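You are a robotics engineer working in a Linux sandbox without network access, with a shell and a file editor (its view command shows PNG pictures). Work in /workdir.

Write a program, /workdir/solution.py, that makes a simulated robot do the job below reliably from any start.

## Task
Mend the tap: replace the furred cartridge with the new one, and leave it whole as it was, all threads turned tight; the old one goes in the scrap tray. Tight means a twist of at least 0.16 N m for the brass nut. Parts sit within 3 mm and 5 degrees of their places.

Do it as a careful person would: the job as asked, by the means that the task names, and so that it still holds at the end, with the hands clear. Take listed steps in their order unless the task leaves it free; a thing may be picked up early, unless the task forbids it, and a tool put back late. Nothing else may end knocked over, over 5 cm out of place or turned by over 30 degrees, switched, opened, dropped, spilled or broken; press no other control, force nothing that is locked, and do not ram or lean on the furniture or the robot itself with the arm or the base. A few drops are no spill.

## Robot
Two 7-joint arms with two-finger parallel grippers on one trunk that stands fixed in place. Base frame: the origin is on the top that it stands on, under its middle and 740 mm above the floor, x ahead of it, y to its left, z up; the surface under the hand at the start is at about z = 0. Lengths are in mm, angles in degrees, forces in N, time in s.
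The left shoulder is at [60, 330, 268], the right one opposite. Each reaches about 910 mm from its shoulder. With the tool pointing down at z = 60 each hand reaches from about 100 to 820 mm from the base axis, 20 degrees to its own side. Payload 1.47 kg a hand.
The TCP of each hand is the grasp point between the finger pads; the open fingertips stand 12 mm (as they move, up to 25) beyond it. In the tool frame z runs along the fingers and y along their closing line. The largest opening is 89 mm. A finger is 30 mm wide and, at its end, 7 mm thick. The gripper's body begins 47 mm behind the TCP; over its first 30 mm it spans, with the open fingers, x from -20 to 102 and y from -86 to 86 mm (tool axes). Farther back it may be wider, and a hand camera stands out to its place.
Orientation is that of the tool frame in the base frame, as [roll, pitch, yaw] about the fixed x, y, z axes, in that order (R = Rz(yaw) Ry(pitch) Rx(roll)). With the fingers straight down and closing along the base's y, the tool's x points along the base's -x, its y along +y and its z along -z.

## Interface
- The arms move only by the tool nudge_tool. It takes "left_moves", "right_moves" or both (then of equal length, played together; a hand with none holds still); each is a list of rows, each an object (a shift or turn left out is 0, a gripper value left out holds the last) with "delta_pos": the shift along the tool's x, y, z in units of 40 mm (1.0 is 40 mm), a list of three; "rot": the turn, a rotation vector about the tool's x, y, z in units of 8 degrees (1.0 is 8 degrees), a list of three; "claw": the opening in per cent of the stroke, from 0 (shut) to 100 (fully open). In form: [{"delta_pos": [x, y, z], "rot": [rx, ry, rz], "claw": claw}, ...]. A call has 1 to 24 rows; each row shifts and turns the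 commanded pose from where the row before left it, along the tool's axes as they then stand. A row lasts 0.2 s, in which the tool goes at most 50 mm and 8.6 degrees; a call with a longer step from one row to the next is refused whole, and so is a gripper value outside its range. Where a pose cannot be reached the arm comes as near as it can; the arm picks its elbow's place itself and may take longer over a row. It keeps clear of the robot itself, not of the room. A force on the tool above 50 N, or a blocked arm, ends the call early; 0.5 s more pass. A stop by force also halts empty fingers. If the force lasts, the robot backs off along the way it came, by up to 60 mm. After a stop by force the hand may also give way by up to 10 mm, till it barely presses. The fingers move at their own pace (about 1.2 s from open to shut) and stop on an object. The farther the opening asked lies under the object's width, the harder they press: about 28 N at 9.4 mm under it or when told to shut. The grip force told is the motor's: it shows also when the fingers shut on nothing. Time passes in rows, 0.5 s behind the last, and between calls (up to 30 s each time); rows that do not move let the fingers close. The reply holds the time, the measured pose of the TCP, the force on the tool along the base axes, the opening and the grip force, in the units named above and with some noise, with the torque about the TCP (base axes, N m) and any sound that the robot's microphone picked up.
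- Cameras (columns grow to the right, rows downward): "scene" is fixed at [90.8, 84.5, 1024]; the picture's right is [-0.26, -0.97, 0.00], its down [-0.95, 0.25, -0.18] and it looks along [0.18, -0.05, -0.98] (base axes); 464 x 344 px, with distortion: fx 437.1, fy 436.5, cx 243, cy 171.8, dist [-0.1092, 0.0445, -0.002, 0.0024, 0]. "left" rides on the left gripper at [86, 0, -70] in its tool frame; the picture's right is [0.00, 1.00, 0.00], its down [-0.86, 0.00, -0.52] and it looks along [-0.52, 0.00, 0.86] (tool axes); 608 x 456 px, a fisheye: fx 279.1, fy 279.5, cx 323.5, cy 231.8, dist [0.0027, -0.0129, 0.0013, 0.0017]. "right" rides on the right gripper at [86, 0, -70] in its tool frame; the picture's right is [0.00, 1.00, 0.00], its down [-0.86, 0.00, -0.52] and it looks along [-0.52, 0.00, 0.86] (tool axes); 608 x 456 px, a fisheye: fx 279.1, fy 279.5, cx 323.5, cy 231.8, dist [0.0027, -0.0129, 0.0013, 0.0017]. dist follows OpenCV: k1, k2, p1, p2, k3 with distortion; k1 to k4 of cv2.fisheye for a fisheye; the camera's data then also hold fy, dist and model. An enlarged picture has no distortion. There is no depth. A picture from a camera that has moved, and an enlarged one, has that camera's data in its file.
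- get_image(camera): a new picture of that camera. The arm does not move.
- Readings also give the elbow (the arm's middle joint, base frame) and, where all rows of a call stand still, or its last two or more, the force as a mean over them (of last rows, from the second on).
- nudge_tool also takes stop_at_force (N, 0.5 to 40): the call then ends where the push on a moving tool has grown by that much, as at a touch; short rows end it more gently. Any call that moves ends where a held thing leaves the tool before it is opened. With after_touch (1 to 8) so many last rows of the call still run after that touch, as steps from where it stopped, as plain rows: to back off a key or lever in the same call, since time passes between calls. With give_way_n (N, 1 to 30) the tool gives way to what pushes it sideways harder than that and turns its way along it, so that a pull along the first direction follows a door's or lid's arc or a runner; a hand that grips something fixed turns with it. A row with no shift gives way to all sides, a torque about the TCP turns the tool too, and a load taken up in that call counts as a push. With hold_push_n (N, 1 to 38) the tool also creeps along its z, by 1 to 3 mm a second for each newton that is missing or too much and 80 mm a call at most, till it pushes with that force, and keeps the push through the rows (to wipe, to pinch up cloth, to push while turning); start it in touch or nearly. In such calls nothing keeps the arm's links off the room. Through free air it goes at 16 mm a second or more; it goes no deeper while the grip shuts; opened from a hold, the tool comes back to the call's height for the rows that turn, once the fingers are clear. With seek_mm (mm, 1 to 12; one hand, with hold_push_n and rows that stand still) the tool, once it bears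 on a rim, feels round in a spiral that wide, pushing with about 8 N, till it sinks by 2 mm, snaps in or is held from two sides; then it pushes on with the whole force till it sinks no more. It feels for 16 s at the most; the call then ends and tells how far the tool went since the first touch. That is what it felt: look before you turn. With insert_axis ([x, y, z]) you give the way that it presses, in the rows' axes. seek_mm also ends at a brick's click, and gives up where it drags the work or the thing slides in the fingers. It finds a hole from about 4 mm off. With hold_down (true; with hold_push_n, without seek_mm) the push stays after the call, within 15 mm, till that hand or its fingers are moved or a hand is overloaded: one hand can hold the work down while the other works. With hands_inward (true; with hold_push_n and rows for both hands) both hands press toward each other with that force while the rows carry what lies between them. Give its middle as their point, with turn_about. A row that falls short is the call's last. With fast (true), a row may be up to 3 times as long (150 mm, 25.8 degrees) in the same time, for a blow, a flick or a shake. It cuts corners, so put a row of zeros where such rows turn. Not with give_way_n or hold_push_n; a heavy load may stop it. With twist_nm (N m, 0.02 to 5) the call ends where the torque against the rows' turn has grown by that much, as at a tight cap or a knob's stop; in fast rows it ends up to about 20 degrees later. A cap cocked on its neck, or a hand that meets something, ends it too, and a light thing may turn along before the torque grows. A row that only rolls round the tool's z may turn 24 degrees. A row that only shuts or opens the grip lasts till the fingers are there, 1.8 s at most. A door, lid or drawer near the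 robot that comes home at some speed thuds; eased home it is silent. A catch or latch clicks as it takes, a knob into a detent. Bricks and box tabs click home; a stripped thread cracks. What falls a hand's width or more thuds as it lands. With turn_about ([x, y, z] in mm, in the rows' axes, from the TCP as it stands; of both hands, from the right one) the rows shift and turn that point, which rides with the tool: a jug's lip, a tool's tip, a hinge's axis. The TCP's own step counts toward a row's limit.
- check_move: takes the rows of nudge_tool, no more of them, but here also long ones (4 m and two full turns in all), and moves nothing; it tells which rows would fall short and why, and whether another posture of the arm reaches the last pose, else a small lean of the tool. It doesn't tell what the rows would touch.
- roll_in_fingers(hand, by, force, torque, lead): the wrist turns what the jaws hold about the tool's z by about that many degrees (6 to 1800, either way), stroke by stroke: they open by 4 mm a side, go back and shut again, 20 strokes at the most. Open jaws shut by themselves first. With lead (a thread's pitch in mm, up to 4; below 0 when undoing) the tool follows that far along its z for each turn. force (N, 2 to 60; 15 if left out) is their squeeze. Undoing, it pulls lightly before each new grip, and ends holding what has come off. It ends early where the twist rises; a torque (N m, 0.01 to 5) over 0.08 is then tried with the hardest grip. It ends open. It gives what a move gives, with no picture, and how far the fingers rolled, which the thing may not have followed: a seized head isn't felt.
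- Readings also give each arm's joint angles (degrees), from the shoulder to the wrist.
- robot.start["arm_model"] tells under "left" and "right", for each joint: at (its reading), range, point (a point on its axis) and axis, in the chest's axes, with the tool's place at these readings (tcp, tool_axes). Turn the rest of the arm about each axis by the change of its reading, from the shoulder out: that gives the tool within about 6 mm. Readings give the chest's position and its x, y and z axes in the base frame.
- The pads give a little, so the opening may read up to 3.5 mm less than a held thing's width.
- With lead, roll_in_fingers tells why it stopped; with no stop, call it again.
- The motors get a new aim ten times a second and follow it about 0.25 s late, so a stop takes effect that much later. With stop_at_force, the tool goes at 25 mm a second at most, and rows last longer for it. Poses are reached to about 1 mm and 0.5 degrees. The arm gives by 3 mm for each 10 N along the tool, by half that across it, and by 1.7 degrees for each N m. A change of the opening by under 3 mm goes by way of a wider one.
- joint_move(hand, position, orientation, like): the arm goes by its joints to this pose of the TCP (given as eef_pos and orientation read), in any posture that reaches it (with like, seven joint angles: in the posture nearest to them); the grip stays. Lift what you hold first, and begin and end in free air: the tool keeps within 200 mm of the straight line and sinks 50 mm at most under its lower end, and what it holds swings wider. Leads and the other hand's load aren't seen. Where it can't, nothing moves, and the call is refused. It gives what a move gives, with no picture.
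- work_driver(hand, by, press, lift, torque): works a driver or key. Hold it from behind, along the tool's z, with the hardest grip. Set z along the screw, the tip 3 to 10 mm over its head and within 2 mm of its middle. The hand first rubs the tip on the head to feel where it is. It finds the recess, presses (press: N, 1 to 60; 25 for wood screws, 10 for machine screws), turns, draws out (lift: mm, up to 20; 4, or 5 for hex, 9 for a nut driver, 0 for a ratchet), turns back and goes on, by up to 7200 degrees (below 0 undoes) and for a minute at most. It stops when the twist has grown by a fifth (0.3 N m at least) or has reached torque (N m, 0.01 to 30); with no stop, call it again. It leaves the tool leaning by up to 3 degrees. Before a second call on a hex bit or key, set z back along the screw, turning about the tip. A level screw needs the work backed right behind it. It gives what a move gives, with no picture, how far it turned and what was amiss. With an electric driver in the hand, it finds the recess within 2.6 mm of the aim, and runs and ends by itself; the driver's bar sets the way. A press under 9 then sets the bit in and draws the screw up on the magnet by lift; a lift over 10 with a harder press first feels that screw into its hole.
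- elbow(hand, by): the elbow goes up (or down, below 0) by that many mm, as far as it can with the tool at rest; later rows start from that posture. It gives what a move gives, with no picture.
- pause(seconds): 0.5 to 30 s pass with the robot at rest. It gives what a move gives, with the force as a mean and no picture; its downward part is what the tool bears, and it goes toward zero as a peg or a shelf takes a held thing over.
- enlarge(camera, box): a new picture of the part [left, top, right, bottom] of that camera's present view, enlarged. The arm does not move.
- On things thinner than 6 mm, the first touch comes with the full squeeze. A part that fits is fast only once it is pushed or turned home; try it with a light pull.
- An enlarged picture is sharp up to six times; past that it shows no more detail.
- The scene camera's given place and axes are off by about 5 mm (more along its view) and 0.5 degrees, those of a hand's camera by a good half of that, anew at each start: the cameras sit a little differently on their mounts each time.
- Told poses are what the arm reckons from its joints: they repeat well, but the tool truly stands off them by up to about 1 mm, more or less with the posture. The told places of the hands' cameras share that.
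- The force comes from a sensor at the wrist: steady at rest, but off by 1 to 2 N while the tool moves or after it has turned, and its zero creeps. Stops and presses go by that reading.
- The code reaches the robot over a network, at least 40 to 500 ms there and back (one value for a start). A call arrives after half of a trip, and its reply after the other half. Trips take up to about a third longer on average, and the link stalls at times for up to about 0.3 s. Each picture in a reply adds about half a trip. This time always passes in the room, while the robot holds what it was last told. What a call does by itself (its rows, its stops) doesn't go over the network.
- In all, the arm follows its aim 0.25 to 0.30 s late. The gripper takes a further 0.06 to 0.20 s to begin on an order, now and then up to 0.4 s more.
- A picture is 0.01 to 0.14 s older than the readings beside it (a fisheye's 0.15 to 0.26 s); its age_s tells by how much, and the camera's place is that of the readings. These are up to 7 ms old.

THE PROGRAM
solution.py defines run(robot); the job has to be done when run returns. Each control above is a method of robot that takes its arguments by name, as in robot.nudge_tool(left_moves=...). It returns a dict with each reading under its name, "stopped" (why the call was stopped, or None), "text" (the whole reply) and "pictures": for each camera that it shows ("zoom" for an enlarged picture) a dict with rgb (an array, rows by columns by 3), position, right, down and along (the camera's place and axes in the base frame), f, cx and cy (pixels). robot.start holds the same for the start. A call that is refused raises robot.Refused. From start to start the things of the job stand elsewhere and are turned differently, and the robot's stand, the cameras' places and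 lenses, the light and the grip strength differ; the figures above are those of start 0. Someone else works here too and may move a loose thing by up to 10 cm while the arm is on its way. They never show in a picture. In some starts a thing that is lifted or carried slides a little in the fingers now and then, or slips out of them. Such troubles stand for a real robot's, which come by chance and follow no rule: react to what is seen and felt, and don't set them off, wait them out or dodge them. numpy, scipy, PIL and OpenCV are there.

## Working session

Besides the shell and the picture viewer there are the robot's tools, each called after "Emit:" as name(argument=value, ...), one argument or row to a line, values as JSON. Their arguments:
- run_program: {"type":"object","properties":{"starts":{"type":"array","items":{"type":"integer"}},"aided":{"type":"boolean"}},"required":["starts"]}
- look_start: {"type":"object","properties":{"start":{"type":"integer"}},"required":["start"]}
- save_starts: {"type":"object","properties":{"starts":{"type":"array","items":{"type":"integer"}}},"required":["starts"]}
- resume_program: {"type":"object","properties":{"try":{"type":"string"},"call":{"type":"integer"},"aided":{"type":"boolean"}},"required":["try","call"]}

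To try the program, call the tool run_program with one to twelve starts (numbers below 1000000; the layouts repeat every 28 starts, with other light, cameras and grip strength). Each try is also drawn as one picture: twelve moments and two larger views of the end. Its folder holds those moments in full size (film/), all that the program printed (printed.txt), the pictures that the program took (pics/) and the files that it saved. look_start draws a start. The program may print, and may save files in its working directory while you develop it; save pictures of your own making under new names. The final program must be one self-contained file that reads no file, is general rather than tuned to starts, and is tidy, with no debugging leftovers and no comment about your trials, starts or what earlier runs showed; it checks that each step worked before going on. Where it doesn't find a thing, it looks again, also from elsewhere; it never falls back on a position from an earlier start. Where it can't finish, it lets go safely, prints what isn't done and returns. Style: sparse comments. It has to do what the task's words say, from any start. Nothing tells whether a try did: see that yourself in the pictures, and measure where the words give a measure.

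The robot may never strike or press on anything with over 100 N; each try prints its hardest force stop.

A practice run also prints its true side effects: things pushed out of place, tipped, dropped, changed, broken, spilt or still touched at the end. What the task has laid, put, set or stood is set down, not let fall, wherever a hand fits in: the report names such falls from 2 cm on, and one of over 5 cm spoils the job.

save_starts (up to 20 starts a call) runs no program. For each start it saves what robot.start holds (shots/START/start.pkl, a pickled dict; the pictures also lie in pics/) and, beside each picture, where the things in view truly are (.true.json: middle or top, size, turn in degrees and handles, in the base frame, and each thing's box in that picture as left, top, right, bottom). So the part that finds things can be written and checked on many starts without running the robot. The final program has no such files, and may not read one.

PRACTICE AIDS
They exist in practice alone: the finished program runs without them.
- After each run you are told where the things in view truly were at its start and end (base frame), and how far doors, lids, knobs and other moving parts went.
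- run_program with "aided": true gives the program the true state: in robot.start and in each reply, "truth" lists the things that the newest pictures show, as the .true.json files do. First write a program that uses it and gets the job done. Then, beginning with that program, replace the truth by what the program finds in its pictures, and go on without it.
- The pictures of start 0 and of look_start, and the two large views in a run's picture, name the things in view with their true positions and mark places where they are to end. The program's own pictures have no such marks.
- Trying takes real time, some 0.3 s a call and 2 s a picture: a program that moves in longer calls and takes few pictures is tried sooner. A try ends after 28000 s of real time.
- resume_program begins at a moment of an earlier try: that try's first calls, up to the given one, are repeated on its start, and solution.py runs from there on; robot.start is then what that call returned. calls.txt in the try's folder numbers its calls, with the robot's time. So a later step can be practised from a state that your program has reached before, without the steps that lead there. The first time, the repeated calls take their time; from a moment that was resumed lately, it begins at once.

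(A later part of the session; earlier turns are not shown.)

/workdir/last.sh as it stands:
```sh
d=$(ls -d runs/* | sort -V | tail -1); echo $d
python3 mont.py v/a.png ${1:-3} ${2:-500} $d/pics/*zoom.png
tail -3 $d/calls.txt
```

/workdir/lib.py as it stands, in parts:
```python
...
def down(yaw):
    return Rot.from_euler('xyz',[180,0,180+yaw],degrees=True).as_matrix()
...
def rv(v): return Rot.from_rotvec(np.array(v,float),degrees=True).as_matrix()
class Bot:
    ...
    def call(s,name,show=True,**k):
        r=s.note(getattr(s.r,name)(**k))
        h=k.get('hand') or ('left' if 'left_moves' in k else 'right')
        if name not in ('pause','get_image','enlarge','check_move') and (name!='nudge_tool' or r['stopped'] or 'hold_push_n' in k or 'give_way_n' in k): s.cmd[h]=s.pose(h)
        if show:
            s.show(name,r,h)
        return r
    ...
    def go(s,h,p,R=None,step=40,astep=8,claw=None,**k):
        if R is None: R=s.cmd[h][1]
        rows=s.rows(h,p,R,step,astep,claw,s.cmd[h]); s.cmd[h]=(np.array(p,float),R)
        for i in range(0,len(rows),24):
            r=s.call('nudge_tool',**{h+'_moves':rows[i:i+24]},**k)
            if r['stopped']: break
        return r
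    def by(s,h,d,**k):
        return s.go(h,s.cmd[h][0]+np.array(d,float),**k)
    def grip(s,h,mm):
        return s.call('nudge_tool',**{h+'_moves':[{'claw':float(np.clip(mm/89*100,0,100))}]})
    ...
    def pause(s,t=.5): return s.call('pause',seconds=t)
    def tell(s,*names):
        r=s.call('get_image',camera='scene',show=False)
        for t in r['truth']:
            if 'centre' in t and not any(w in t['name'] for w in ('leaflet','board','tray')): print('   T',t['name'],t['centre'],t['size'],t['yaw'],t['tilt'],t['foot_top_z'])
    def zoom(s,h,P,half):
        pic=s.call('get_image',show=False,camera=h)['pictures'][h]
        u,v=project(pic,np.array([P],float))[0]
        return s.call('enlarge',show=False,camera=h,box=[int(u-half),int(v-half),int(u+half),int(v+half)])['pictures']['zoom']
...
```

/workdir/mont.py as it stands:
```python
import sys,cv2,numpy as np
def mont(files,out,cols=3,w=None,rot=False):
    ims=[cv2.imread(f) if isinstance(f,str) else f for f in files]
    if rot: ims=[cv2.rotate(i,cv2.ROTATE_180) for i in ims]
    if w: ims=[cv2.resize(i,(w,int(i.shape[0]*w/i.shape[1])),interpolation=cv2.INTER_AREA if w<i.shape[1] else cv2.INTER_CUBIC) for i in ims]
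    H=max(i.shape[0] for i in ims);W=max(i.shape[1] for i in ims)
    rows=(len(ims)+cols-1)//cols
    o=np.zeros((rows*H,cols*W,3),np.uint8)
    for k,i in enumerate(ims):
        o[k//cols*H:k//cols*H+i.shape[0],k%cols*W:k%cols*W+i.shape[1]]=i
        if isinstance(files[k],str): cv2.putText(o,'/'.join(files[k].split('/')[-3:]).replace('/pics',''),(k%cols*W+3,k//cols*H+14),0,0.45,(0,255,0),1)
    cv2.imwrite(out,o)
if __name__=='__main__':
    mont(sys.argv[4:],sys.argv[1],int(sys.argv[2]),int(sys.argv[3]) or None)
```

Emit:
resume_program(
  try="007_start0",
  call=61,
  aided=true,
)

```text
start 0: the program crashed; ended at 108 s after 18 calls; force stops 0; side effects: none; picture: runs/008_start0/film.png
truly, at the start (base frame, mm): mixer tap middle [321.0, 179.0, 72.0], turned -96.0 degrees; new cartridge middle [377.0, -71.0, 50.0], turned 25.0 degrees; chrome shroud middle [316.0, 131.0, 146.0], turned -96.0 degrees; tap lever middle [319.0, 165.0, 181.0], turned -96.0 degrees; lever cap middle [316.0, 131.0, 198.0], turned -96.0 degrees; scrap tray top [267.0, -156.0, 12.0], turned 79.0 degrees; mixer tap leaflet middle [612.0, 118.0, 133.0], turned -91.0 degrees; blue work board middle [343.0, 94.0, 4.0], turned -89.0 degrees; scrap tray middle [267.0, -156.0, 22.0], turned 79.0 degrees
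truly, at the end (base frame, mm): mixer tap middle [321.0, 179.0, 72.0], turned -96.0 degrees; new cartridge middle [377.0, -71.0, 50.0], turned 25.0 degrees; chrome shroud middle [335.0, -10.0, 31.0], turned -1.0 degrees; tap lever middle [216.0, 3.0, 18.0], turned -6.0 degrees; brass nut middle [316.0, 131.0, 144.0], turned -96.0 degrees; lever cap middle [420.0, 8.0, 15.0], turned -6.0 degrees; furred cartridge middle [316.0, 131.0, 159.0], turned -96.0 degrees; scrap tray top [267.0, -156.0, 12.0], turned 79.0 degrees; blue work board middle [343.0, 94.0, 4.0], turned -89.0 degrees; mixer tap leaflet middle [612.0, 118.0, 133.0], turned -91.0 degrees; scrap tray middle [267.0, -156.0, 22.0], turned 79.0 degrees
nudge_tool t=86.4 r [315.6, 130.7, 260.2] [-180.0, 0.1, 84.2] F [0.2, -0.3, 0.0] M [0.05, 0.03, 0.0] w 54.1 g 27.5 J7 -20.6 
nudge_tool t=90.3 r [335.0, -10.2, 260.0] [-179.9, -0.1, 174.0] F [-1.5, 0.7, -4.2] M [-0.11, -0.22, 0.0] w 53.6 g 26.5 J7 -126.7 
nudge_tool t=92.2 r [334.4, -10.1, 58.2] [-179.9, -0.1, 173.9] F [-1.4, 1.1, -4.5] M [-0.16, -0.2, 0.01] w 53.6 g 26.7 J7 -121.8 
nudge_tool t=95.2 r [335.3, -9.7, 50.3] [-179.9, -0.1, 173.9] F [-0.1, -0.2, 0.6] M [0.01, 0.0, 0.0] w 53.6 g 26.4 J7 -121.4 stopped in row 11 (right hand): the force on the tool changed by as much as was asked; the commanded pose now lies on the row's line, as far along as the tool got
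nudge_tool t=96.5 r [335.3, -9.7, 50.3] [-179.9, -0.1, 173.9] F [-0.3, -0.2, 0.5] M [0.03, -0.05, 0.0] w 71.5 g 0.0 J7 -121.4 
nudge_tool t=97.9 r [334.4, -10.7, 130.5] [179.9, 0.1, 174.4] F [-0.3, -0.2, 0.0] M [0.01, -0.05, 0.01] w 71.5 g 0.1 J7 -125.4 
nudge_tool t=100.2 r [333.9, -10.6, 290.1] [179.9, 0.1, 174.4] F [0.2, -0.5, -0.1] M [0.07, 0.02, 0.0] w 71.5 g 0.1 J7 -127.4 
nudge_tool t=103.3 r [314.2, 130.0, 269.9] [-179.9, 0.0, 84.2] F [1.0, -1.5, 5.0] M [0.21, 0.12, -0.01] w 66.4 g 0.0 J7 -20.3 
nudge_tool t=106.0 r [315.2, 130.1, 168.2] [-179.9, 0.0, 84.3] F [1.2, -1.6, 4.2] M [0.23, 0.16, -0.01] w 66.4 g 0.1 J7 -18.7 
nudge_tool t=107.3 r [315.1, 130.8, 162.7] [-179.9, -0.1, 84.4] F [0.7, -0.8, 4.5] M [0.12, 0.09, -0.01] w 66.4 g 0.0 J7 -18.5 
Traceback (most recent call last):
  File "solution.py", line 97, in run
    b.zoom(h,A+[0,0,160],140)
    ~~~~~~^^^^^^^^^^^^^^^^^^^
  File "solution.py", line 65, in zoom
    return s.call('enlarge',show=False,camera=h,box=[int(u-half),int(v-half),int(u+half),int(v+half)])['pictures']['zoom']
           ~~~~~~^^^^^^^^^^^^^^^^^^^^^^^^^^^^^^^^^^^^^^^^^^^^^^^^^^^^^^^^^^^^^^^^^^^^^^^^^^^^^^^^^^^^^
  File "solution.py", line 17, in call
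    r=s.note(getattr(s.r,name)(**k))
             ~~~~~~~~~~~~~~~~~^^^^^
Refused: 461 is not a number from 0 to 456
```

```bash
cd /workdir; sh last.sh 2 600; cat $(ls -d runs/* | tail -1)/printed.txt | head -32
```

```text
runs/008_start0
76 106.0 s nudge_tool
77 107.3 s nudge_tool
78 107.5 s get_image
nudge_tool t=86.4 r [315.6, 130.7, 260.2] [-180.0, 0.1, 84.2] F [0.2, -0.3, 0.0] M [0.05, 0.03, 0.0] w 54.1 g 27.5 J7 -20.6 
nudge_tool t=90.3 r [335.0, -10.2, 260.0] [-179.9, -0.1, 174.0] F [-1.5, 0.7, -4.2] M [-0.11, -0.22, 0.0] w 53.6 g 26.5 J7 -126.7 
nudge_tool t=92.2 r [334.4, -10.1, 58.2] [-179.9, -0.1, 173.9] F [-1.4, 1.1, -4.5] M [-0.16, -0.2, 0.01] w 53.6 g 26.7 J7 -121.8 
nudge_tool t=95.2 r [335.3, -9.7, 50.3] [-179.9, -0.1, 173.9] F [-0.1, -0.2, 0.6] M [0.01, 0.0, 0.0] w 53.6 g 26.4 J7 -121.4 stopped in row 11 (right hand): the force on the tool changed by as much as was asked; the commanded pose now lies on the row's line, as far along as the tool got
nudge_tool t=96.5 r [335.3, -9.7, 50.3] [-179.9, -0.1, 173.9] F [-0.3, -0.2, 0.5] M [0.03, -0.05, 0.0] w 71.5 g 0.0 J7 -121.4 
nudge_tool t=97.9 r [334.4, -10.7, 130.5] [179.9, 0.1, 174.4] F [-0.3, -0.2, 0.0] M [0.01, -0.05, 0.01] w 71.5 g 0.1 J7 -125.4 
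nudge_tool t=100.2 r [333.9, -10.6, 290.1] [179.9, 0.1, 174.4] F [0.2, -0.5, -0.1] M [0.07, 0.02, 0.0] w 71.5 g 0.1 J7 -127.4 
nudge_tool t=103.3 r [314.2, 130.0, 269.9] [-179.9, 0.0, 84.2] F [1.0, -1.5, 5.0] M [0.21, 0.12, -0.01] w 66.4 g 0.0 J7 -20.3 
nudge_tool t=106.0 r [315.2, 130.1, 168.2] [-179.9, 0.0, 84.3] F [1.2, -1.6, 4.2] M [0.23, 0.16, -0.01] w 66.4 g 0.1 J7 -18.7 
nudge_tool t=107.3 r [315.1, 130.8, 162.7] [-179.9, -0.1, 84.4] F [0.7, -0.8, 4.5] M [0.12, 0.09, -0.01] w 66.4 g 0.0 J7 -18.5 
Traceback (most recent call last):
  File "solution.py", line 97, in run
    b.zoom(h,A+[0,0,160],140)
    ~~~~~~^^^^^^^^^^^^^^^^^^^
  File "solution.py", line 65, in zoom
    return s.call('enlarge',show=False,camera=h,box=[int(u-half),int(v-half),int(u+half),int(v+half)])['pictures']['zoom']
           ~~~~~~^^^^^^^^^^^^^^^^^^^^^^^^^^^^^^^^^^^^^^^^^^^^^^^^^^^^^^^^^^^^^^^^^^^^^^^^^^^^^^^^^^^^^
  File "solution.py", line 17, in call
    r=s.note(getattr(s.r,name)(**k))
             ~~~~~~~~~~~~~~~~~^^^^^
Refused: 461 is not a number from 0 to 456
```

View /workdir/v/a.png

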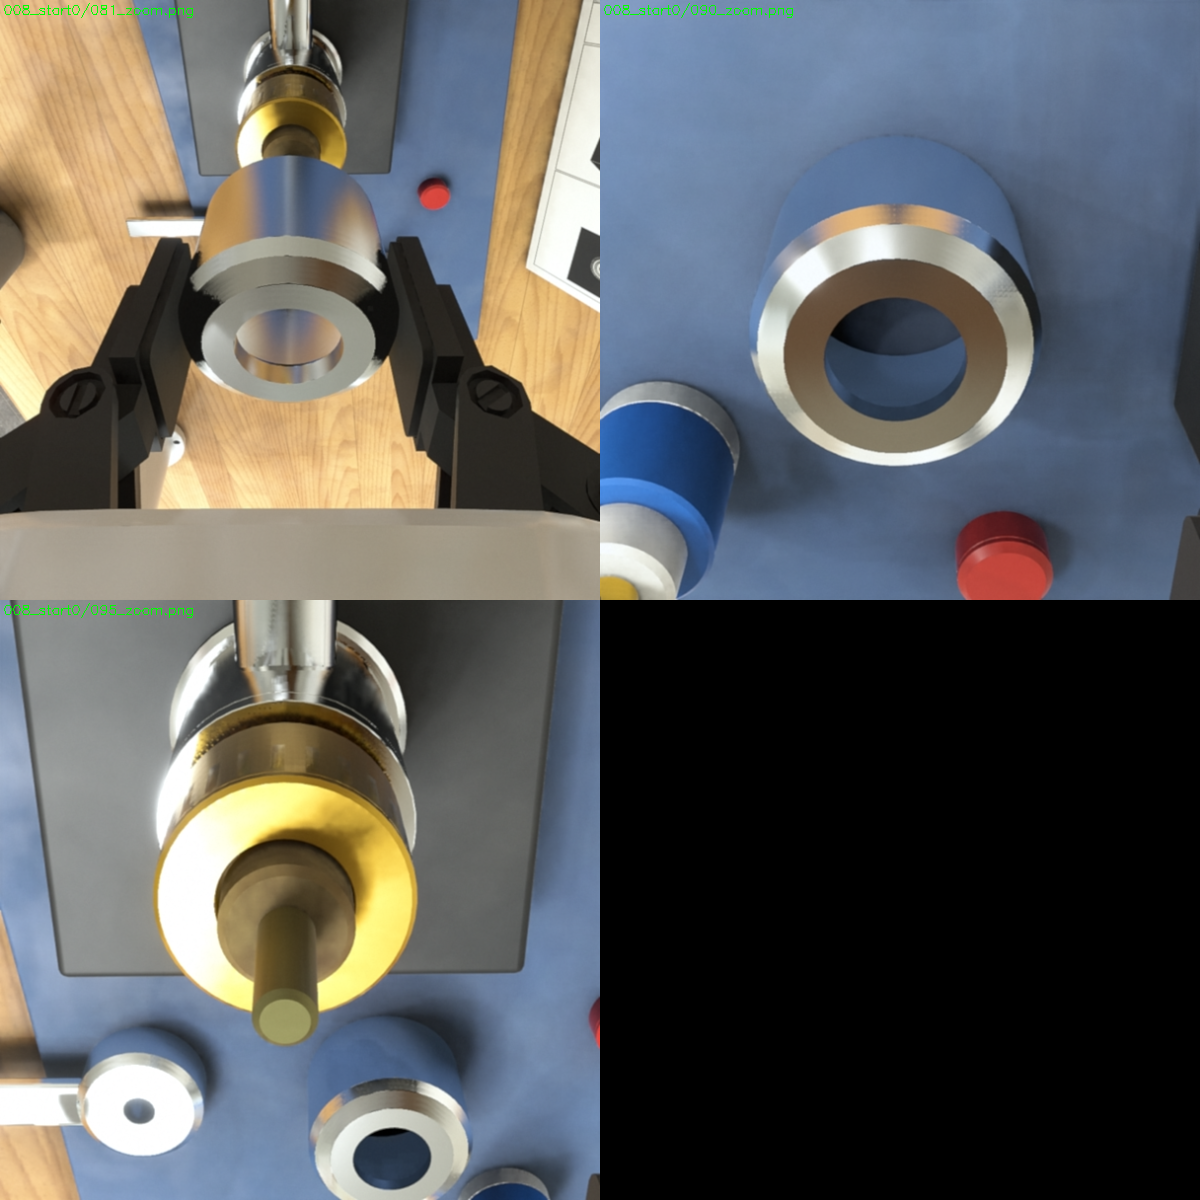

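```bash
cd /workdir; python3 - <<'E'
s=open('lib.py').read()
s=s.replace("""        return s.call('enlarge',""","""        H,W=pic['rgb'].shape[:2];u=np.clip(u,half,W-half);v=np.clip(v,half,H-half)
        return s.call('enlarge',""")
open('lib.py','w').write(s)
E
cat > exp.py <<'E'
def run(robot):
    b=Bot(robot);h='right'
    A=np.array([316,131,0.]);R=down(-96);R0=down(-6)
    b.go(h,A+[0,0,163],R,step=.5)
    b.zoom(h,A+[0,0,160],140)
    b.grip(h,0)
    b.pause()
    for i in range(3):
        b.call('nudge_tool',right_moves=[{'rot':[0,0,-.125]}]*2)
    for i in range(6):
        b.call('nudge_tool',right_moves=[{'rot':[0,0,-.5]}]*2)
    b.tell()
    for i in range(3):
        b.call('roll_in_fingers',hand=h,by=-360,lead=-2,force=30)
        b.tell()
E
cat lib.py exp.py > solution.py
```

```text
(no output)
```

Emit:
resume_program(
  try="008_start0",
  call=77,
  aided=true,
)

```text
start 0: the program ran to its end; ended at 239 s after 21 calls; force stops 0; side effects: none; picture: runs/009_start0/film.png
truly, at the start (base frame, mm): mixer tap middle [321.0, 179.0, 72.0], turned -96.0 degrees; new cartridge middle [377.0, -71.0, 50.0], turned 25.0 degrees; chrome shroud middle [316.0, 131.0, 146.0], turned -96.0 degrees; tap lever middle [319.0, 165.0, 181.0], turned -96.0 degrees; lever cap middle [316.0, 131.0, 198.0], turned -96.0 degrees; scrap tray top [267.0, -156.0, 12.0], turned 79.0 degrees; mixer tap leaflet middle [612.0, 118.0, 133.0], turned -91.0 degrees; blue work board middle [343.0, 94.0, 4.0], turned -89.0 degrees; scrap tray middle [267.0, -156.0, 22.0], turned 79.0 degrees
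truly, at the end (base frame, mm): mixer tap middle [321.0, 179.0, 72.0], turned -96.0 degrees; new cartridge middle [377.0, -71.0, 50.0], turned 25.0 degrees; chrome shroud middle [335.0, -10.0, 31.0], turned -6.0 degrees; tap lever middle [216.0, 3.0, 18.0], turned -6.0 degrees; brass nut middle [316.0, 131.0, 148.0], turned -39.0 degrees; lever cap middle [420.0, 8.0, 15.0], turned -6.0 degrees; furred cartridge middle [316.0, 131.0, 159.0], turned -95.0 degrees; scrap tray top [267.0, -156.0, 12.0], turned 79.0 degrees; blue work board middle [343.0, 94.0, 4.0], turned -89.0 degrees; mixer tap leaflet middle [612.0, 118.0, 133.0], turned -91.0 degrees; scrap tray middle [267.0, -156.0, 22.0], turned 79.0 degrees
335.0, -10.0, 31.0] [54.0, 54.0, 46.0] -6.0 0 [8.0, 54.0]
   T tap lever [216.0, 3.0, 18.0] [112.0, 44.0, 20.0] -6.0 0 [8.0, 28.0]
   T brass nut [316.0, 131.0, 144.0] [48.0, 48.0, 33.0] -42.0 0 [128.0, 161.0]
   T lever cap [420.0, 8.0, 15.0] [24.0, 24.0, 14.0] -6.0 0 [8.0, 22.0]
   T furred cartridge [317.0, 131.0, 159.0] [35.0, 35.0, 84.0] -96.0 0 [117.0, 201.0]
roll_in_fingers t=161.1 r [314.9, 132.1, 164.6] [179.3, 0.2, 138.1] F [0.2, -0.1, 2.4] M [0.02, 0.02, 0.0] w 71.2 g 0.1 J7 -69.1 fingers rolled: -360.0 | strokes: 4
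   T mixer tap [321.0, 179.0, 72.0] [245.0, 140.0, 127.0] -96.0 0 [8.0, 135.0]
   T new cartridge [377.0, -71.0, 50.0] [35.0, 35.0, 84.0] 25.0 0 [8.0, 92.0]
   T chrome shroud [335.0, -10.0, 31.0] [54.0, 54.0, 46.0] -6.0 0 [8.0, 54.0]
   T tap lever [216.0, 3.0, 18.0] [112.0, 44.0, 20.0] -6.0 0 [8.0, 28.0]
   T brass nut [316.0, 131.0, 146.0] [48.0, 48.0, 33.0] -41.0 0 [129.0, 162.0]
   T lever cap [420.0, 8.0, 15.0] [24.0, 24.0, 14.0] -6.0 0 [8.0, 22.0]
   T furred cartridge [317.0, 131.0, 159.0] [35.0, 35.0, 84.0] -96.0 0 [117.0, 201.0]
roll_in_fingers t=199.2 r [315.3, 131.5, 166.6] [179.0, 0.2, 138.4] F [0.4, 0.2, 2.5] M [-0.02, 0.05, -0.01] w 71.2 g 0.1 J7 -69.0 fingers rolled: -360.0 | strokes: 4
   T mixer tap [321.0, 179.0, 72.0] [245.0, 140.0, 127.0] -96.0 0 [8.0, 135.0]
   T new cartridge [377.0, -71.0, 50.0] [35.0, 35.0, 84.0] 25.0 0 [8.0, 92.0]
   T chrome shroud [335.0, -10.0, 31.0] [54.0, 54.0, 46.0] -6.0 0 [8.0, 54.0]
   T tap lever [216.0, 3.0, 18.0] [112.0, 44.0, 20.0] -6.0 0 [8.0, 28.0]
   T brass nut [316.0, 131.0, 147.0] [48.0, 48.0, 33.0] -40.0 0 [131.0, 164.0]
   T lever cap [420.0, 8.0, 15.0] [24.0, 24.0, 14.0] -6.0 0 [8.0, 22.0]
   T furred cartridge [317.0, 131.0, 159.0] [35.0, 35.0, 84.0] -96.0 0 [117.0, 201.0]
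roll_in_fingers t=238.9 r [315.4, 130.9, 168.9] [178.2, 0.0, 138.5] F [0.5, -0.5, 2.1] M [0.06, 0.06, 0.0] w 71.2 g 0.0 J7 -69.1 fingers rolled: -360.0 | strokes: 4
   T mixer tap [321.0, 179.0, 72.0] [245.0, 140.0, 127.0] -96.0 0 [8.0, 135.0]
   T new cartridge [377.0, -71.0, 50.0] [35.0, 35.0, 84.0] 25.0 0 [8.0, 92.0]
   T chrome shroud [335.0, -10.0, 31.0] [54.0, 54.0, 46.0] -6.0 0 [8.0, 54.0]
   T tap lever [216.0, 3.0, 18.0] [112.0, 44.0, 20.0] -6.0 0 [8.0, 28.0]
   T brass nut [316.0, 131.0, 148.0] [48.0, 48.0, 33.0] -39.0 0 [132.0, 165.0]
   T lever cap [420.0, 8.0, 15.0] [24.0, 24.0, 14.0] -6.0 0 [8.0, 22.0]
   T furred cartridge [316.0, 131.0, 159.0] [35.0, 35.0, 84.0] -95.0 0 [117.0, 201.0]
```

```bash
cd /workdir; sh last.sh 2 600; cat $(ls -d runs/* | tail -1)/printed.txt | head -20
```

```text
runs/009_start0
96 199.5 s get_image
97 238.9 s roll_in_fingers
98 239.1 s get_image
nudge_tool t=108.5 r [316.6, 131.1, 163.3] [-179.9, 0.1, 84.0] F [1.2, -1.1, 4.1] M [0.16, 0.17, -0.01] w 66.4 g 0.0 J7 -18.1 
nudge_tool t=111.3 r [315.1, 131.6, 163.4] [-180.0, -0.2, 83.7] F [-1.4, -0.7, 4.7] M [0.14, 0.2, -0.04] w 47.7 g 27.7 J7 -17.8 
pause t=112.6 r [315.1, 131.6, 163.4] [-180.0, -0.2, 83.7] F [-1.4, -0.8, 4.7] M [0.17, 0.19, -0.04] w 47.7 g 27.3 J7 -17.8 
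nudge_tool t=113.7 r [315.1, 131.6, 163.4] [-180.0, -0.2, 85.0] F [-2.1, -0.7, 5.0] M [0.14, 0.09, -0.29] w 47.7 g 28.0 J7 -19.1 
nudge_tool t=114.9 r [315.2, 131.6, 163.4] [-180.0, -0.2, 87.0] F [-1.9, -0.9, 4.8] M [0.16, 0.07, -0.3] w 47.7 g 27.5 J7 -21.0 
nudge_tool t=116.0 r [315.2, 131.6, 163.5] [179.9, -0.2, 89.0] F [-1.5, -0.8, 4.4] M [0.16, 0.13, -0.3] w 47.7 g 27.2 J7 -22.9 
nudge_tool t=117.2 r [315.3, 131.6, 163.5] [179.9, -0.2, 97.4] F [-2.1, -0.6, 4.1] M [0.16, 0.1, -0.21] w 47.7 g 27.4 J7 -31.1 
nudge_tool t=118.3 r [315.4, 131.6, 163.5] [179.9, -0.2, 105.7] F [-1.8, -0.6, 4.0] M [0.11, 0.1, -0.12] w 47.7 g 27.3 J7 -39.1 
nudge_tool t=119.4 r [315.4, 131.6, 163.5] [179.9, -0.2, 113.9] F [-1.9, 0.2, 2.9] M [0.04, 0.12, -0.04] w 47.7 g 27.8 J7 -47.1 
nudge_tool t=120.6 r [315.5, 131.6, 163.6] [179.9, -0.2, 121.6] F [-2.4, -0.5, 3.7] M [0.14, 0.05, -0.03] w 47.7 g 27.5 J7 -54.6 
nudge_tool t=121.8 r [315.6, 131.7, 163.6] [179.9, -0.1, 129.5] F [-2.1, 0.0, 3.1] M [0.11, 0.13, -0.04] w 47.7 g 27.8 J7 -62.2 
nudge_tool t=122.9 r [315.6, 131.7, 163.7] [179.9, -0.2, 137.5] F [-2.9, 0.0, 2.5] M [0.12, 0.01, -0.04] w 47.7 g 27.6 J7 -69.9 
   T mixer tap [321.0, 179.0, 72.0] [245.0, 140.0, 127.0] -96.0 0 [8.0, 135.0]
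   T new cartridge [377.0, -71.0, 50.0] [35.0, 35.0, 84.0] 25.0 0 [8.0, 92.0]
   T chrome shroud [335.0, -10.0, 31.0] [54.0, 54.0, 46.0] -6.0 0 [8.0, 54.0]
   T tap lever [216.0, 3.0, 18.0] [112.0, 44.0, 20.0] -6.0 0 [8.0, 28.0]
   T brass nut [316.0, 131.0, 144.0] [48.0, 48.0, 33.0] -42.0 0 [128.0, 161.0]
   T lever cap [420.0, 8.0, 15.0] [24.0, 24.0, 14.0] -6.0 0 [8.0, 22.0]
   T furred cartridge [317.0, 131.0, 159.0] [35.0, 35.0, 84.0] -96.0 0 [117.0, 201.0]
roll_in_fingers t=161.1 r [314.9, 132.1, 164.6] [179.3, 0.2, 138.1] F [0.2, -0.1, 2.4] M [0.02, 0.02, 0.0] w 71.2 g 0.1 J7 -69.1 fingers rolled: -360.0 | strokes: 4
```

```bash
cd /workdir; ls runs; tail -8 runs/009_start0/calls.txt; cat > exp.py <<'E'
def run(robot):
    b=Bot(robot);h='right'
    A=np.array([316,131,0.]);R0=down(-6)
    def roll(deg,dz,**k):
        n=int(np.ceil(abs(deg)/22))
        p,R=b.cmd[h]
        b.cmd[h]=(p+[0,0,dz],R@rv([0,0,deg]))
        return b.call('nudge_tool',right_moves=[{'rot':[0,0,deg/n/8],'delta_pos':[0,0,-dz/n/40]}]*n,**k)
    z=168
    b.go(h,A+[0,0,z],down(-42),step=1,astep=1)
    roll(210,0)
    for i in range(6):
        b.grip(h,0)
        roll(-240,1.0)
        z+=1
        r=b.by(h,[0,0,4],step=1,stop_at_force=4)
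        b.tell()
        if not r['stopped']: break
        b.go(h,A+[0,0,z],down(-12))
        b.grip(h,62)
        roll(240,0)
    b.go(h,A+[0,0,255],step=6,stop_at_force=8)
    b.zoom(h,A+[0,0,200],170)
    b.tell()
E
cat lib.py exp.py > solution.py
```

```text
002_start0
003_start0
004_start0
005_start0
006_start0
007_start0
008_start0
009_start0
91 122.9 s nudge_tool
92 123.2 s get_image
93 161.1 s roll_in_fingers
94 161.4 s get_image
95 199.2 s roll_in_fingers
96 199.5 s get_image
97 238.9 s roll_in_fingers
98 239.1 s get_image
```

Emit:
resume_program(
  try="009_start0",
  call=97,
  aided=true,
)

```text
start 0: the program ran to its end; ended at 255 s after 10 calls; force stops 0; side effects: mixer nut is still touched; picture: runs/010_start0/film.png
truly, at the start (base frame, mm): mixer tap middle [321.0, 179.0, 72.0], turned -96.0 degrees; new cartridge middle [377.0, -71.0, 50.0], turned 25.0 degrees; chrome shroud middle [316.0, 131.0, 146.0], turned -96.0 degrees; tap lever middle [319.0, 165.0, 181.0], turned -96.0 degrees; lever cap middle [316.0, 131.0, 198.0], turned -96.0 degrees; scrap tray top [267.0, -156.0, 12.0], turned 79.0 degrees; mixer tap leaflet middle [612.0, 118.0, 133.0], turned -91.0 degrees; blue work board middle [343.0, 94.0, 4.0], turned -89.0 degrees; scrap tray middle [267.0, -156.0, 22.0], turned 79.0 degrees
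truly, at the end (base frame, mm): mixer tap middle [321.0, 179.0, 72.0], turned -96.0 degrees; new cartridge middle [377.0, -71.0, 50.0], turned 25.0 degrees; chrome shroud middle [335.0, -10.0, 31.0], turned -6.0 degrees; tap lever middle [216.0, 3.0, 18.0], turned -6.0 degrees; brass nut middle [317.0, 130.0, 236.0], turned -158.0 degrees; lever cap middle [420.0, 8.0, 15.0], turned -6.0 degrees; furred cartridge middle [317.0, 131.0, 159.0], turned -95.0 degrees; scrap tray top [267.0, -156.0, 12.0], turned 79.0 degrees; blue work board middle [343.0, 94.0, 4.0], turned -89.0 degrees; mixer tap leaflet middle [612.0, 118.0, 133.0], turned -91.0 degrees; scrap tray middle [267.0, -156.0, 22.0], turned 79.0 degrees
nudge_tool t=240.0 r [315.5, 131.1, 167.7] [179.9, 0.1, 138.0] F [0.5, -0.3, 2.4] M [0.05, 0.07, 0.01] w 71.2 g 0.0 J7 -68.5 
nudge_tool t=242.8 r [315.8, 131.2, 168.1] [180.0, 0.2, -72.4] F [0.5, -0.3, 5.1] M [0.04, 0.05, -0.01] w 71.2 g 0.1 J7 135.6 
nudge_tool t=244.8 r [315.7, 131.2, 167.7] [-180.0, 0.1, -72.2] F [0.9, -0.6, 5.5] M [0.1, 0.11, 0.0] w 46.7 g 27.6 J7 135.5 
nudge_tool t=247.8 r [315.3, 131.7, 168.2] [179.8, 0.0, 168.4] F [-2.5, 1.4, 0.5] M [0.04, -0.01, 0.0] w 46.7 g 27.6 J7 -97.6 
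nudge_tool t=249.3 r [316.1, 131.3, 173.2] [179.8, 0.2, 168.1] F [-0.1, 0.4, -1.0] M [-0.04, 0.0, 0.0] w 46.7 g 27.7 J7 -97.5 
   T mixer tap [321.0, 179.0, 72.0] [245.0, 140.0, 127.0] -96.0 0 [8.0, 135.0]
   T new cartridge [377.0, -71.0, 50.0] [35.0, 35.0, 84.0] 25.0 0 [8.0, 92.0]
   T chrome shroud [335.0, -10.0, 31.0] [54.0, 54.0, 46.0] -6.0 0 [8.0, 54.0]
   T tap lever [216.0, 3.0, 18.0] [112.0, 44.0, 20.0] -6.0 0 [8.0, 28.0]
   T brass nut [317.0, 131.0, 154.0] [48.0, 48.0, 33.0] -158.0 0 [137.0, 170.0]
   T lever cap [420.0, 8.0, 15.0] [24.0, 24.0, 14.0] -6.0 0 [8.0, 22.0]
   T furred cartridge [317.0, 131.0, 159.0] [35.0, 35.0, 84.0] -95.0 0 [117.0, 201.0]
nudge_tool t=253.8 r [315.9, 131.0, 256.1] [179.8, 0.2, 168.1] F [-0.2, 0.0, -1.2] M [0.0, -0.03, 0.0] w 46.7 g 27.3 J7 -100.4 
   T mixer tap [321.0, 179.0, 72.0] [245.0, 140.0, 127.0] -96.0 0 [8.0, 135.0]
   T new cartridge [377.0, -71.0, 50.0] [35.0, 35.0, 84.0] 25.0 0 [8.0, 92.0]
   T chrome shroud [335.0, -10.0, 31.0] [54.0, 54.0, 46.0] -6.0 0 [8.0, 54.0]
   T tap lever [216.0, 3.0, 18.0] [112.0, 44.0, 20.0] -6.0 0 [8.0, 28.0]
   T brass nut [317.0, 130.0, 236.0] [48.0, 48.0, 33.0] -158.0 0 [220.0, 253.0]
   T lever cap [420.0, 8.0, 15.0] [24.0, 24.0, 14.0] -6.0 0 [8.0, 22.0]
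   T furred cartridge [317.0, 131.0, 159.0] [35.0, 35.0, 84.0] -95.0 0 [117.0, 201.0]
```

```bash
cd /workdir; sh last.sh 2 600; cat $(ls -d runs/* | tail -1)/printed.txt | grep -v "T mixer\|T new\|T chrome\|T tap\|T lever" | cut -c1-190
```

```text
runs/010_start0
105 254.1 s get_image
106 254.4 s enlarge
107 254.8 s get_image
nudge_tool t=240.0 r [315.5, 131.1, 167.7] [179.9, 0.1, 138.0] F [0.5, -0.3, 2.4] M [0.05, 0.07, 0.01] w 71.2 g 0.0 J7 -68.5 
nudge_tool t=242.8 r [315.8, 131.2, 168.1] [180.0, 0.2, -72.4] F [0.5, -0.3, 5.1] M [0.04, 0.05, -0.01] w 71.2 g 0.1 J7 135.6 
nudge_tool t=244.8 r [315.7, 131.2, 167.7] [-180.0, 0.1, -72.2] F [0.9, -0.6, 5.5] M [0.1, 0.11, 0.0] w 46.7 g 27.6 J7 135.5 
nudge_tool t=247.8 r [315.3, 131.7, 168.2] [179.8, 0.0, 168.4] F [-2.5, 1.4, 0.5] M [0.04, -0.01, 0.0] w 46.7 g 27.6 J7 -97.6 
nudge_tool t=249.3 r [316.1, 131.3, 173.2] [179.8, 0.2, 168.1] F [-0.1, 0.4, -1.0] M [-0.04, 0.0, 0.0] w 46.7 g 27.7 J7 -97.5 
   T brass nut [317.0, 131.0, 154.0] [48.0, 48.0, 33.0] -158.0 0 [137.0, 170.0]
   T furred cartridge [317.0, 131.0, 159.0] [35.0, 35.0, 84.0] -95.0 0 [117.0, 201.0]
nudge_tool t=253.8 r [315.9, 131.0, 256.1] [179.8, 0.2, 168.1] F [-0.2, 0.0, -1.2] M [0.0, -0.03, 0.0] w 46.7 g 27.3 J7 -100.4 
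   T brass nut [317.0, 130.0, 236.0] [48.0, 48.0, 33.0] -158.0 0 [220.0, 253.0]
   T furred cartridge [317.0, 131.0, 159.0] [35.0, 35.0, 84.0] -95.0 0 [117.0, 201.0]
```

```bash
cd /workdir; cat > exp.py <<'E'
def run(robot):
    b=Bot(robot);h='right'
    A=np.array([316.3,131,0.]);R=down(-96);R0=down(-6)
    def park(x,y,z,w,R0=R0):
        b.go(h,[x,y,b.cmd[h][0][2]],R0)
        b.go(h,[x,y,z+8],R0)
        b.go(h,[x,y,z-8],step=1,stop_at_force=3)
        b.grip(h,w)
        b.go(h,[x,y,z+90],R0)
        b.zoom(h,[x,y,40],80)
        b.go(h,[x,y,290],R0)
    park(440,-150,8+36,66)
    b.go(h,A+[0,0,260],R,claw=60)
    b.zoom(h,A+[0,0,160],70)
    b.go(h,A+[0,0,140+25+5],R,step=25)
    b.go(h,A+[0,0,140+25],R,step=1)
    b.grip(h,0)
    for i in range(3):
        b.by(h,[0,0,2],step=1,stop_at_force=25)
    b.by(h,[0,0,30],step=4,stop_at_force=25)
    b.go(h,A+[0,0,270],R)
    b.zoom(h,A+[0,0,240],170)
    b.zoom(h,A+[0,0,130],60)
    park(267,-156,12+48,50,down(-11))
    C=np.array([377,-71,0.])
    b.go(h,C+[0,0,170],R0,claw=60)
    b.zoom(h,C+[0,0,50],70)
    b.go(h,C+[0,0,8+48+5],R0,step=25)
    b.go(h,C+[0,0,8+48],R0,step=1)
    b.grip(h,0)
    b.go(h,C+[0,0,260],R0)
    b.go(h,A+[0,0,260],R)
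    b.zoom(h,A+[0,0,240],170)
    b.go(h,A+[0,0,135+48+8],R,step=20)
    b.go(h,A+[0,0,135+48+3],R,step=1)
    b.zoom(h,A+[0,0,150],120)
    b.tell()
    b.go(h,A+[0,0,160],R,step=1.5,stop_at_force=5)
    b.tell()
E
cat lib.py exp.py > solution.py
```

```text
(no output)
```

Emit:
resume_program(
  try="010_start0",
  call=104,
  aided=true,
)

```text
start 0: the program ran to its end; ended at 319 s after 48 calls; force stops 0; side effects: mixer cartridge is still touched; picture: runs/011_start0/film.png
truly, at the start (base frame, mm): mixer tap middle [321.0, 179.0, 72.0], turned -96.0 degrees; new cartridge middle [377.0, -71.0, 50.0], turned 25.0 degrees; chrome shroud middle [316.0, 131.0, 146.0], turned -96.0 degrees; tap lever middle [319.0, 165.0, 181.0], turned -96.0 degrees; lever cap middle [316.0, 131.0, 198.0], turned -96.0 degrees; scrap tray top [267.0, -156.0, 12.0], turned 79.0 degrees; mixer tap leaflet middle [612.0, 118.0, 133.0], turned -91.0 degrees; blue work board middle [343.0, 94.0, 4.0], turned -89.0 degrees; scrap tray middle [267.0, -156.0, 22.0], turned 79.0 degrees
truly, at the end (base frame, mm): mixer tap middle [321.0, 179.0, 72.0], turned -96.0 degrees; new cartridge middle [317.0, 131.0, 159.0], turned -65.0 degrees; chrome shroud middle [335.0, -10.0, 31.0], turned -6.0 degrees; tap lever middle [216.0, 3.0, 18.0], turned -6.0 degrees; brass nut middle [440.0, -151.0, 25.0], turned -153.0 degrees; lever cap middle [420.0, 8.0, 15.0], turned -6.0 degrees; furred cartridge middle [267.0, -157.0, 54.0], turned -10.0 degrees; scrap tray top [267.0, -156.0, 12.0], turned 79.0 degrees; blue work board middle [343.0, 94.0, 4.0], turned -89.0 degrees; mixer tap leaflet middle [612.0, 118.0, 133.0], turned -91.0 degrees; scrap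 tray middle [267.0, -156.0, 22.0], turned 79.0 degrees
57.0, 290.1] [179.8, 0.1, 169.3] F [0.2, 0.2, -0.1] M [-0.02, 0.02, 0.0] w 49.6 g 0.1 J7 -137.1 
nudge_tool t=297.5 r [377.1, -71.3, 169.8] [179.9, 0.0, 174.0] F [-0.2, -0.2, -0.3] M [0.03, -0.04, 0.01] w 53.6 g 0.1 J7 -136.7 
nudge_tool t=299.9 r [377.7, -70.6, 61.1] [179.8, 0.1, 174.0] F [0.0, -0.1, -0.5] M [0.01, 0.0, -0.01] w 53.6 g 0.1 J7 -132.7 
nudge_tool t=301.7 r [377.5, -71.0, 56.0] [179.8, 0.2, 174.0] F [-0.4, 0.1, -0.6] M [-0.02, -0.04, 0.0] w 53.6 g 0.1 J7 -132.4 
nudge_tool t=303.4 r [377.4, -70.7, 56.0] [179.8, 0.2, 174.1] F [-0.1, -0.1, 0.2] M [0.0, -0.02, 0.0] w 34.4 g 28.0 J7 -132.4 
nudge_tool t=305.5 r [376.6, -72.1, 260.3] [179.8, 0.2, 174.1] F [0.1, -0.2, -0.7] M [0.02, 0.01, -0.01] w 34.4 g 27.7 J7 -137.8 
nudge_tool t=308.7 r [315.3, 131.1, 260.5] [179.8, -0.2, 84.3] F [0.6, 0.1, 3.6] M [0.03, 0.08, 0.0] w 34.4 g 28.3 J7 -19.1 
nudge_tool t=310.9 r [315.9, 130.7, 191.7] [179.9, -0.2, 84.2] F [1.1, -0.9, 4.0] M [0.13, 0.17, 0.0] w 34.4 g 27.8 J7 -17.7 
nudge_tool t=312.7 r [316.0, 130.6, 187.1] [179.9, -0.2, 84.2] F [1.1, -0.8, 3.4] M [0.11, 0.16, -0.01] w 34.4 g 27.8 J7 -17.6 
   T mixer tap [321.0, 179.0, 72.0] [245.0, 140.0, 127.0] -96.0 0 [8.0, 135.0]
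   T new cartridge [317.0, 131.0, 181.0] [35.0, 35.0, 84.0] -65.0 0 [139.0, 223.0]
   T chrome shroud [335.0, -10.0, 31.0] [54.0, 54.0, 46.0] -6.0 0 [8.0, 54.0]
   T tap lever [216.0, 3.0, 18.0] [112.0, 44.0, 20.0] -6.0 0 [8.0, 28.0]
   T brass nut [440.0, -152.0, 25.0] [48.0, 48.0, 33.0] -153.0 0 [8.0, 41.0]
   T lever cap [420.0, 8.0, 15.0] [24.0, 24.0, 14.0] -6.0 0 [8.0, 22.0]
   T furred cartridge [266.0, -157.0, 54.0] [35.0, 35.0, 84.0] -10.0 0 [12.0, 96.0]
nudge_tool t=318.3 r [315.7, 130.7, 165.1] [179.9, -0.2, 84.2] F [0.0, -0.4, 0.7] M [-0.02, 0.03, 0.01] w 34.4 g 27.9 J7 -16.8 stopped in row 18 (right hand): the force on the tool changed by as much as was asked; the commanded pose now lies on the row's line, as far along as the tool got
   T mixer tap [321.0, 179.0, 72.0] [245.0, 140.0, 127.0] -96.0 0 [8.0, 135.0]
   T new cartridge [317.0, 131.0, 159.0] [35.0, 35.0, 84.0] -65.0 0 [117.0, 201.0]
   T chrome shroud [335.0, -10.0, 31.0] [54.0, 54.0, 46.0] -6.0 0 [8.0, 54.0]
   T tap lever [216.0, 3.0, 18.0] [112.0, 44.0, 20.0] -6.0 0 [8.0, 28.0]
   T brass nut [440.0, -151.0, 25.0] [48.0, 48.0, 33.0] -153.0 0 [8.0, 41.0]
   T lever cap [420.0, 8.0, 15.0] [24.0, 24.0, 14.0] -6.0 0 [8.0, 22.0]
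   T furred cartridge [267.0, -157.0, 54.0] [35.0, 35.0, 84.0] -10.0 0 [12.0, 96.0]
```

```bash
cd /workdir; sh last.sh 3 500; cat $(ls -d runs/* | tail -1)/printed.txt | grep -v "T mixer\|T chrome\|T tap\|T lever" | cut -c1-190
```

```text
runs/011_start0
150 313.6 s get_image
151 318.3 s nudge_tool
152 318.6 s get_image
nudge_tool t=256.2 r [439.5, -150.8, 255.0] [179.9, -0.2, 173.7] F [-0.3, 0.0, -1.4] M [-0.02, -0.04, 0.01] w 46.7 g 27.3 J7 -152.2 
nudge_tool t=258.1 r [439.3, -150.1, 51.2] [-180.0, -0.1, 173.7] F [0.1, 0.8, -2.0] M [-0.12, 0.03, 0.0] w 46.7 g 27.3 J7 -143.7 
nudge_tool t=260.8 r [439.4, -150.6, 43.8] [-180.0, -0.1, 173.7] F [-0.4, -0.1, 0.1] M [0.01, -0.07, 0.01] w 46.7 g 27.6 J7 -143.1 stopped in row 10 (right hand): the force on the tool chang
nudge_tool t=262.2 r [439.5, -150.6, 43.7] [-180.0, -0.1, 173.7] F [-0.4, -0.3, -0.1] M [0.05, -0.06, 0.0] w 66.4 g 0.1 J7 -143.1 
nudge_tool t=263.6 r [439.9, -149.8, 133.8] [180.0, -0.2, 174.2] F [0.0, -0.4, -0.4] M [0.05, 0.0, 0.0] w 66.4 g 0.0 J7 -149.6 
nudge_tool t=265.8 r [440.4, -149.4, 290.1] [180.0, -0.2, 174.2] F [-0.3, -0.3, -0.4] M [0.05, -0.05, 0.0] w 66.4 g 0.1 J7 -152.4 
nudge_tool t=269.0 r [316.0, 130.9, 260.3] [-179.7, 0.4, 84.2] F [0.9, -1.1, 4.3] M [0.18, 0.13, 0.0] w 53.1 g 0.1 J7 -16.5 
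nudge_tool t=271.3 r [315.8, 130.9, 170.1] [-179.6, 0.3, 84.3] F [0.8, -1.1, 4.2] M [0.17, 0.1, 0.0] w 53.1 g 0.1 J7 -13.8 
nudge_tool t=273.0 r [315.5, 130.7, 165.5] [-179.7, 0.3, 84.3] F [0.6, -0.7, 4.2] M [0.11, 0.08, 0.0] w 53.1 g 0.0 J7 -13.6 
nudge_tool t=274.6 r [315.4, 131.1, 165.7] [-179.7, 0.0, 84.3] F [1.3, -1.1, 4.7] M [0.18, 0.16, 0.0] w 34.7 g 27.8 J7 -13.7 
nudge_tool t=275.7 r [315.0, 130.7, 167.5] [-179.7, 0.1, 84.3] F [0.4, 0.1, -0.8] M [-0.02, 0.04, 0.0] w 34.7 g 27.5 J7 -13.7 
nudge_tool t=276.9 r [315.0, 130.7, 169.3] [-179.7, 0.0, 84.3] F [0.0, -0.1, -0.6] M [0.02, 0.0, 0.0] w 34.7 g 27.6 J7 -13.8 
nudge_tool t=278.0 r [315.0, 130.8, 171.3] [-179.7, 0.0, 84.3] F [0.2, -0.3, -0.5] M [0.04, 0.03, 0.0] w 34.7 g 27.6 J7 -13.9 
nudge_tool t=280.4 r [315.5, 131.0, 201.6] [-179.7, 0.0, 84.3] F [-0.5, -0.5, -0.8] M [0.07, -0.06, 0.01] w 34.7 g 28.4 J7 -15.3 
nudge_tool t=281.5 r [315.8, 130.6, 270.9] [-179.7, 0.1, 84.4] F [0.1, -0.3, -0.8] M [0.05, 0.0, 0.0] w 34.7 g 28.1 J7 -17.2 
nudge_tool t=285.9 r [267.3, -156.2, 270.8] [-180.0, -0.4, 169.3] F [-1.3, 0.4, -4.6] M [-0.08, -0.19, -0.01] w 34.7 g 28.1 J7 -138.0 
nudge_tool t=287.9 r [267.2, -156.2, 69.1] [-179.7, -0.2, 169.2] F [-1.1, 1.4, -5.7] M [-0.2, -0.16, 0.01] w 34.7 g 27.9 J7 -137.1 
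nudge_tool t=290.7 r [266.9, -156.4, 60.5] [-179.7, -0.2, 169.2] F [-0.1, -0.4, 0.3] M [0.08, -0.04, 0.0] w 34.7 g 27.2 J7 -136.8 stopped in row 11 (right hand): the force on the tool change
nudge_tool t=292.1 r [266.9, -156.4, 60.4] [-179.7, -0.2, 169.2] F [-0.1, 0.0, -0.1] M [0.01, -0.02, 0.0] w 49.6 g 0.0 J7 -136.8 
nudge_tool t=293.5 r [266.7, -157.0, 149.6] [179.7, 0.1, 169.2] F [0.1, -0.1, -0.2] M [0.0, 0.04, -0.01] w 49.6 g 0.0 J7 -137.3 
nudge_tool t=295.7 r [267.0, -157.0, 290.1] [179.8, 0.1, 169.3] F [0.2, 0.2, -0.1] M [-0.02, 0.02, 0.0] w 49.6 g 0.1 J7 -137.1 
nudge_tool t=297.5 r [377.1, -71.3, 169.8] [179.9, 0.0, 174.0] F [-0.2, -0.2, -0.3] M [0.03, -0.04, 0.01] w 53.6 g 0.1 J7 -136.7 
nudge_tool t=299.9 r [377.7, -70.6, 61.1] [179.8, 0.1, 174.0] F [0.0, -0.1, -0.5] M [0.01, 0.0, -0.01] w 53.6 g 0.1 J7 -132.7 
nudge_tool t=301.7 r [377.5, -71.0, 56.0] [179.8, 0.2, 174.0] F [-0.4, 0.1, -0.6] M [-0.02, -0.04, 0.0] w 53.6 g 0.1 J7 -132.4 
nudge_tool t=303.4 r [377.4, -70.7, 56.0] [179.8, 0.2, 174.1] F [-0.1, -0.1, 0.2] M [0.0, -0.02, 0.0] w 34.4 g 28.0 J7 -132.4 
nudge_tool t=305.5 r [376.6, -72.1, 260.3] [179.8, 0.2, 174.1] F [0.1, -0.2, -0.7] M [0.02, 0.01, -0.01] w 34.4 g 27.7 J7 -137.8 
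nudge_tool t=308.7 r [315.3, 131.1, 260.5] [179.8, -0.2, 84.3] F [0.6, 0.1, 3.6] M [0.03, 0.08, 0.0] w 34.4 g 28.3 J7 -19.1 
nudge_tool t=310.9 r [315.9, 130.7, 191.7] [179.9, -0.2, 84.2] F [1.1, -0.9, 4.0] M [0.13, 0.17, 0.0] w 34.4 g 27.8 J7 -17.7 
nudge_tool t=312.7 r [316.0, 130.6, 187.1] [179.9, -0.2, 84.2] F [1.1, -0.8, 3.4] M [0.11, 0.16, -0.01] w 34.4 g 27.8 J7 -17.6 
   T new cartridge [317.0, 131.0, 181.0] [35.0, 35.0, 84.0] -65.0 0 [139.0, 223.0]
   T brass nut [440.0, -152.0, 25.0] [48.0, 48.0, 33.0] -153.0 0 [8.0, 41.0]
   T furred cartridge [266.0, -157.0, 54.0] [35.0, 35.0, 84.0] -10.0 0 [12.0, 96.0]
nudge_tool t=318.3 r [315.7, 130.7, 165.1] [179.9, -0.2, 84.2] F [0.0, -0.4, 0.7] M [-0.02, 0.03, 0.01] w 34.4 g 27.9 J7 -16.8 stopped in row 18 (right hand): the force on the tool changed b
   T new cartridge [317.0, 131.0, 159.0] [35.0, 35.0, 84.0] -65.0 0 [117.0, 201.0]
   T brass nut [440.0, -151.0, 25.0] [48.0, 48.0, 33.0] -153.0 0 [8.0, 41.0]
   T furred cartridge [267.0, -157.0, 54.0] [35.0, 35.0, 84.0] -10.0 0 [12.0, 96.0]
```

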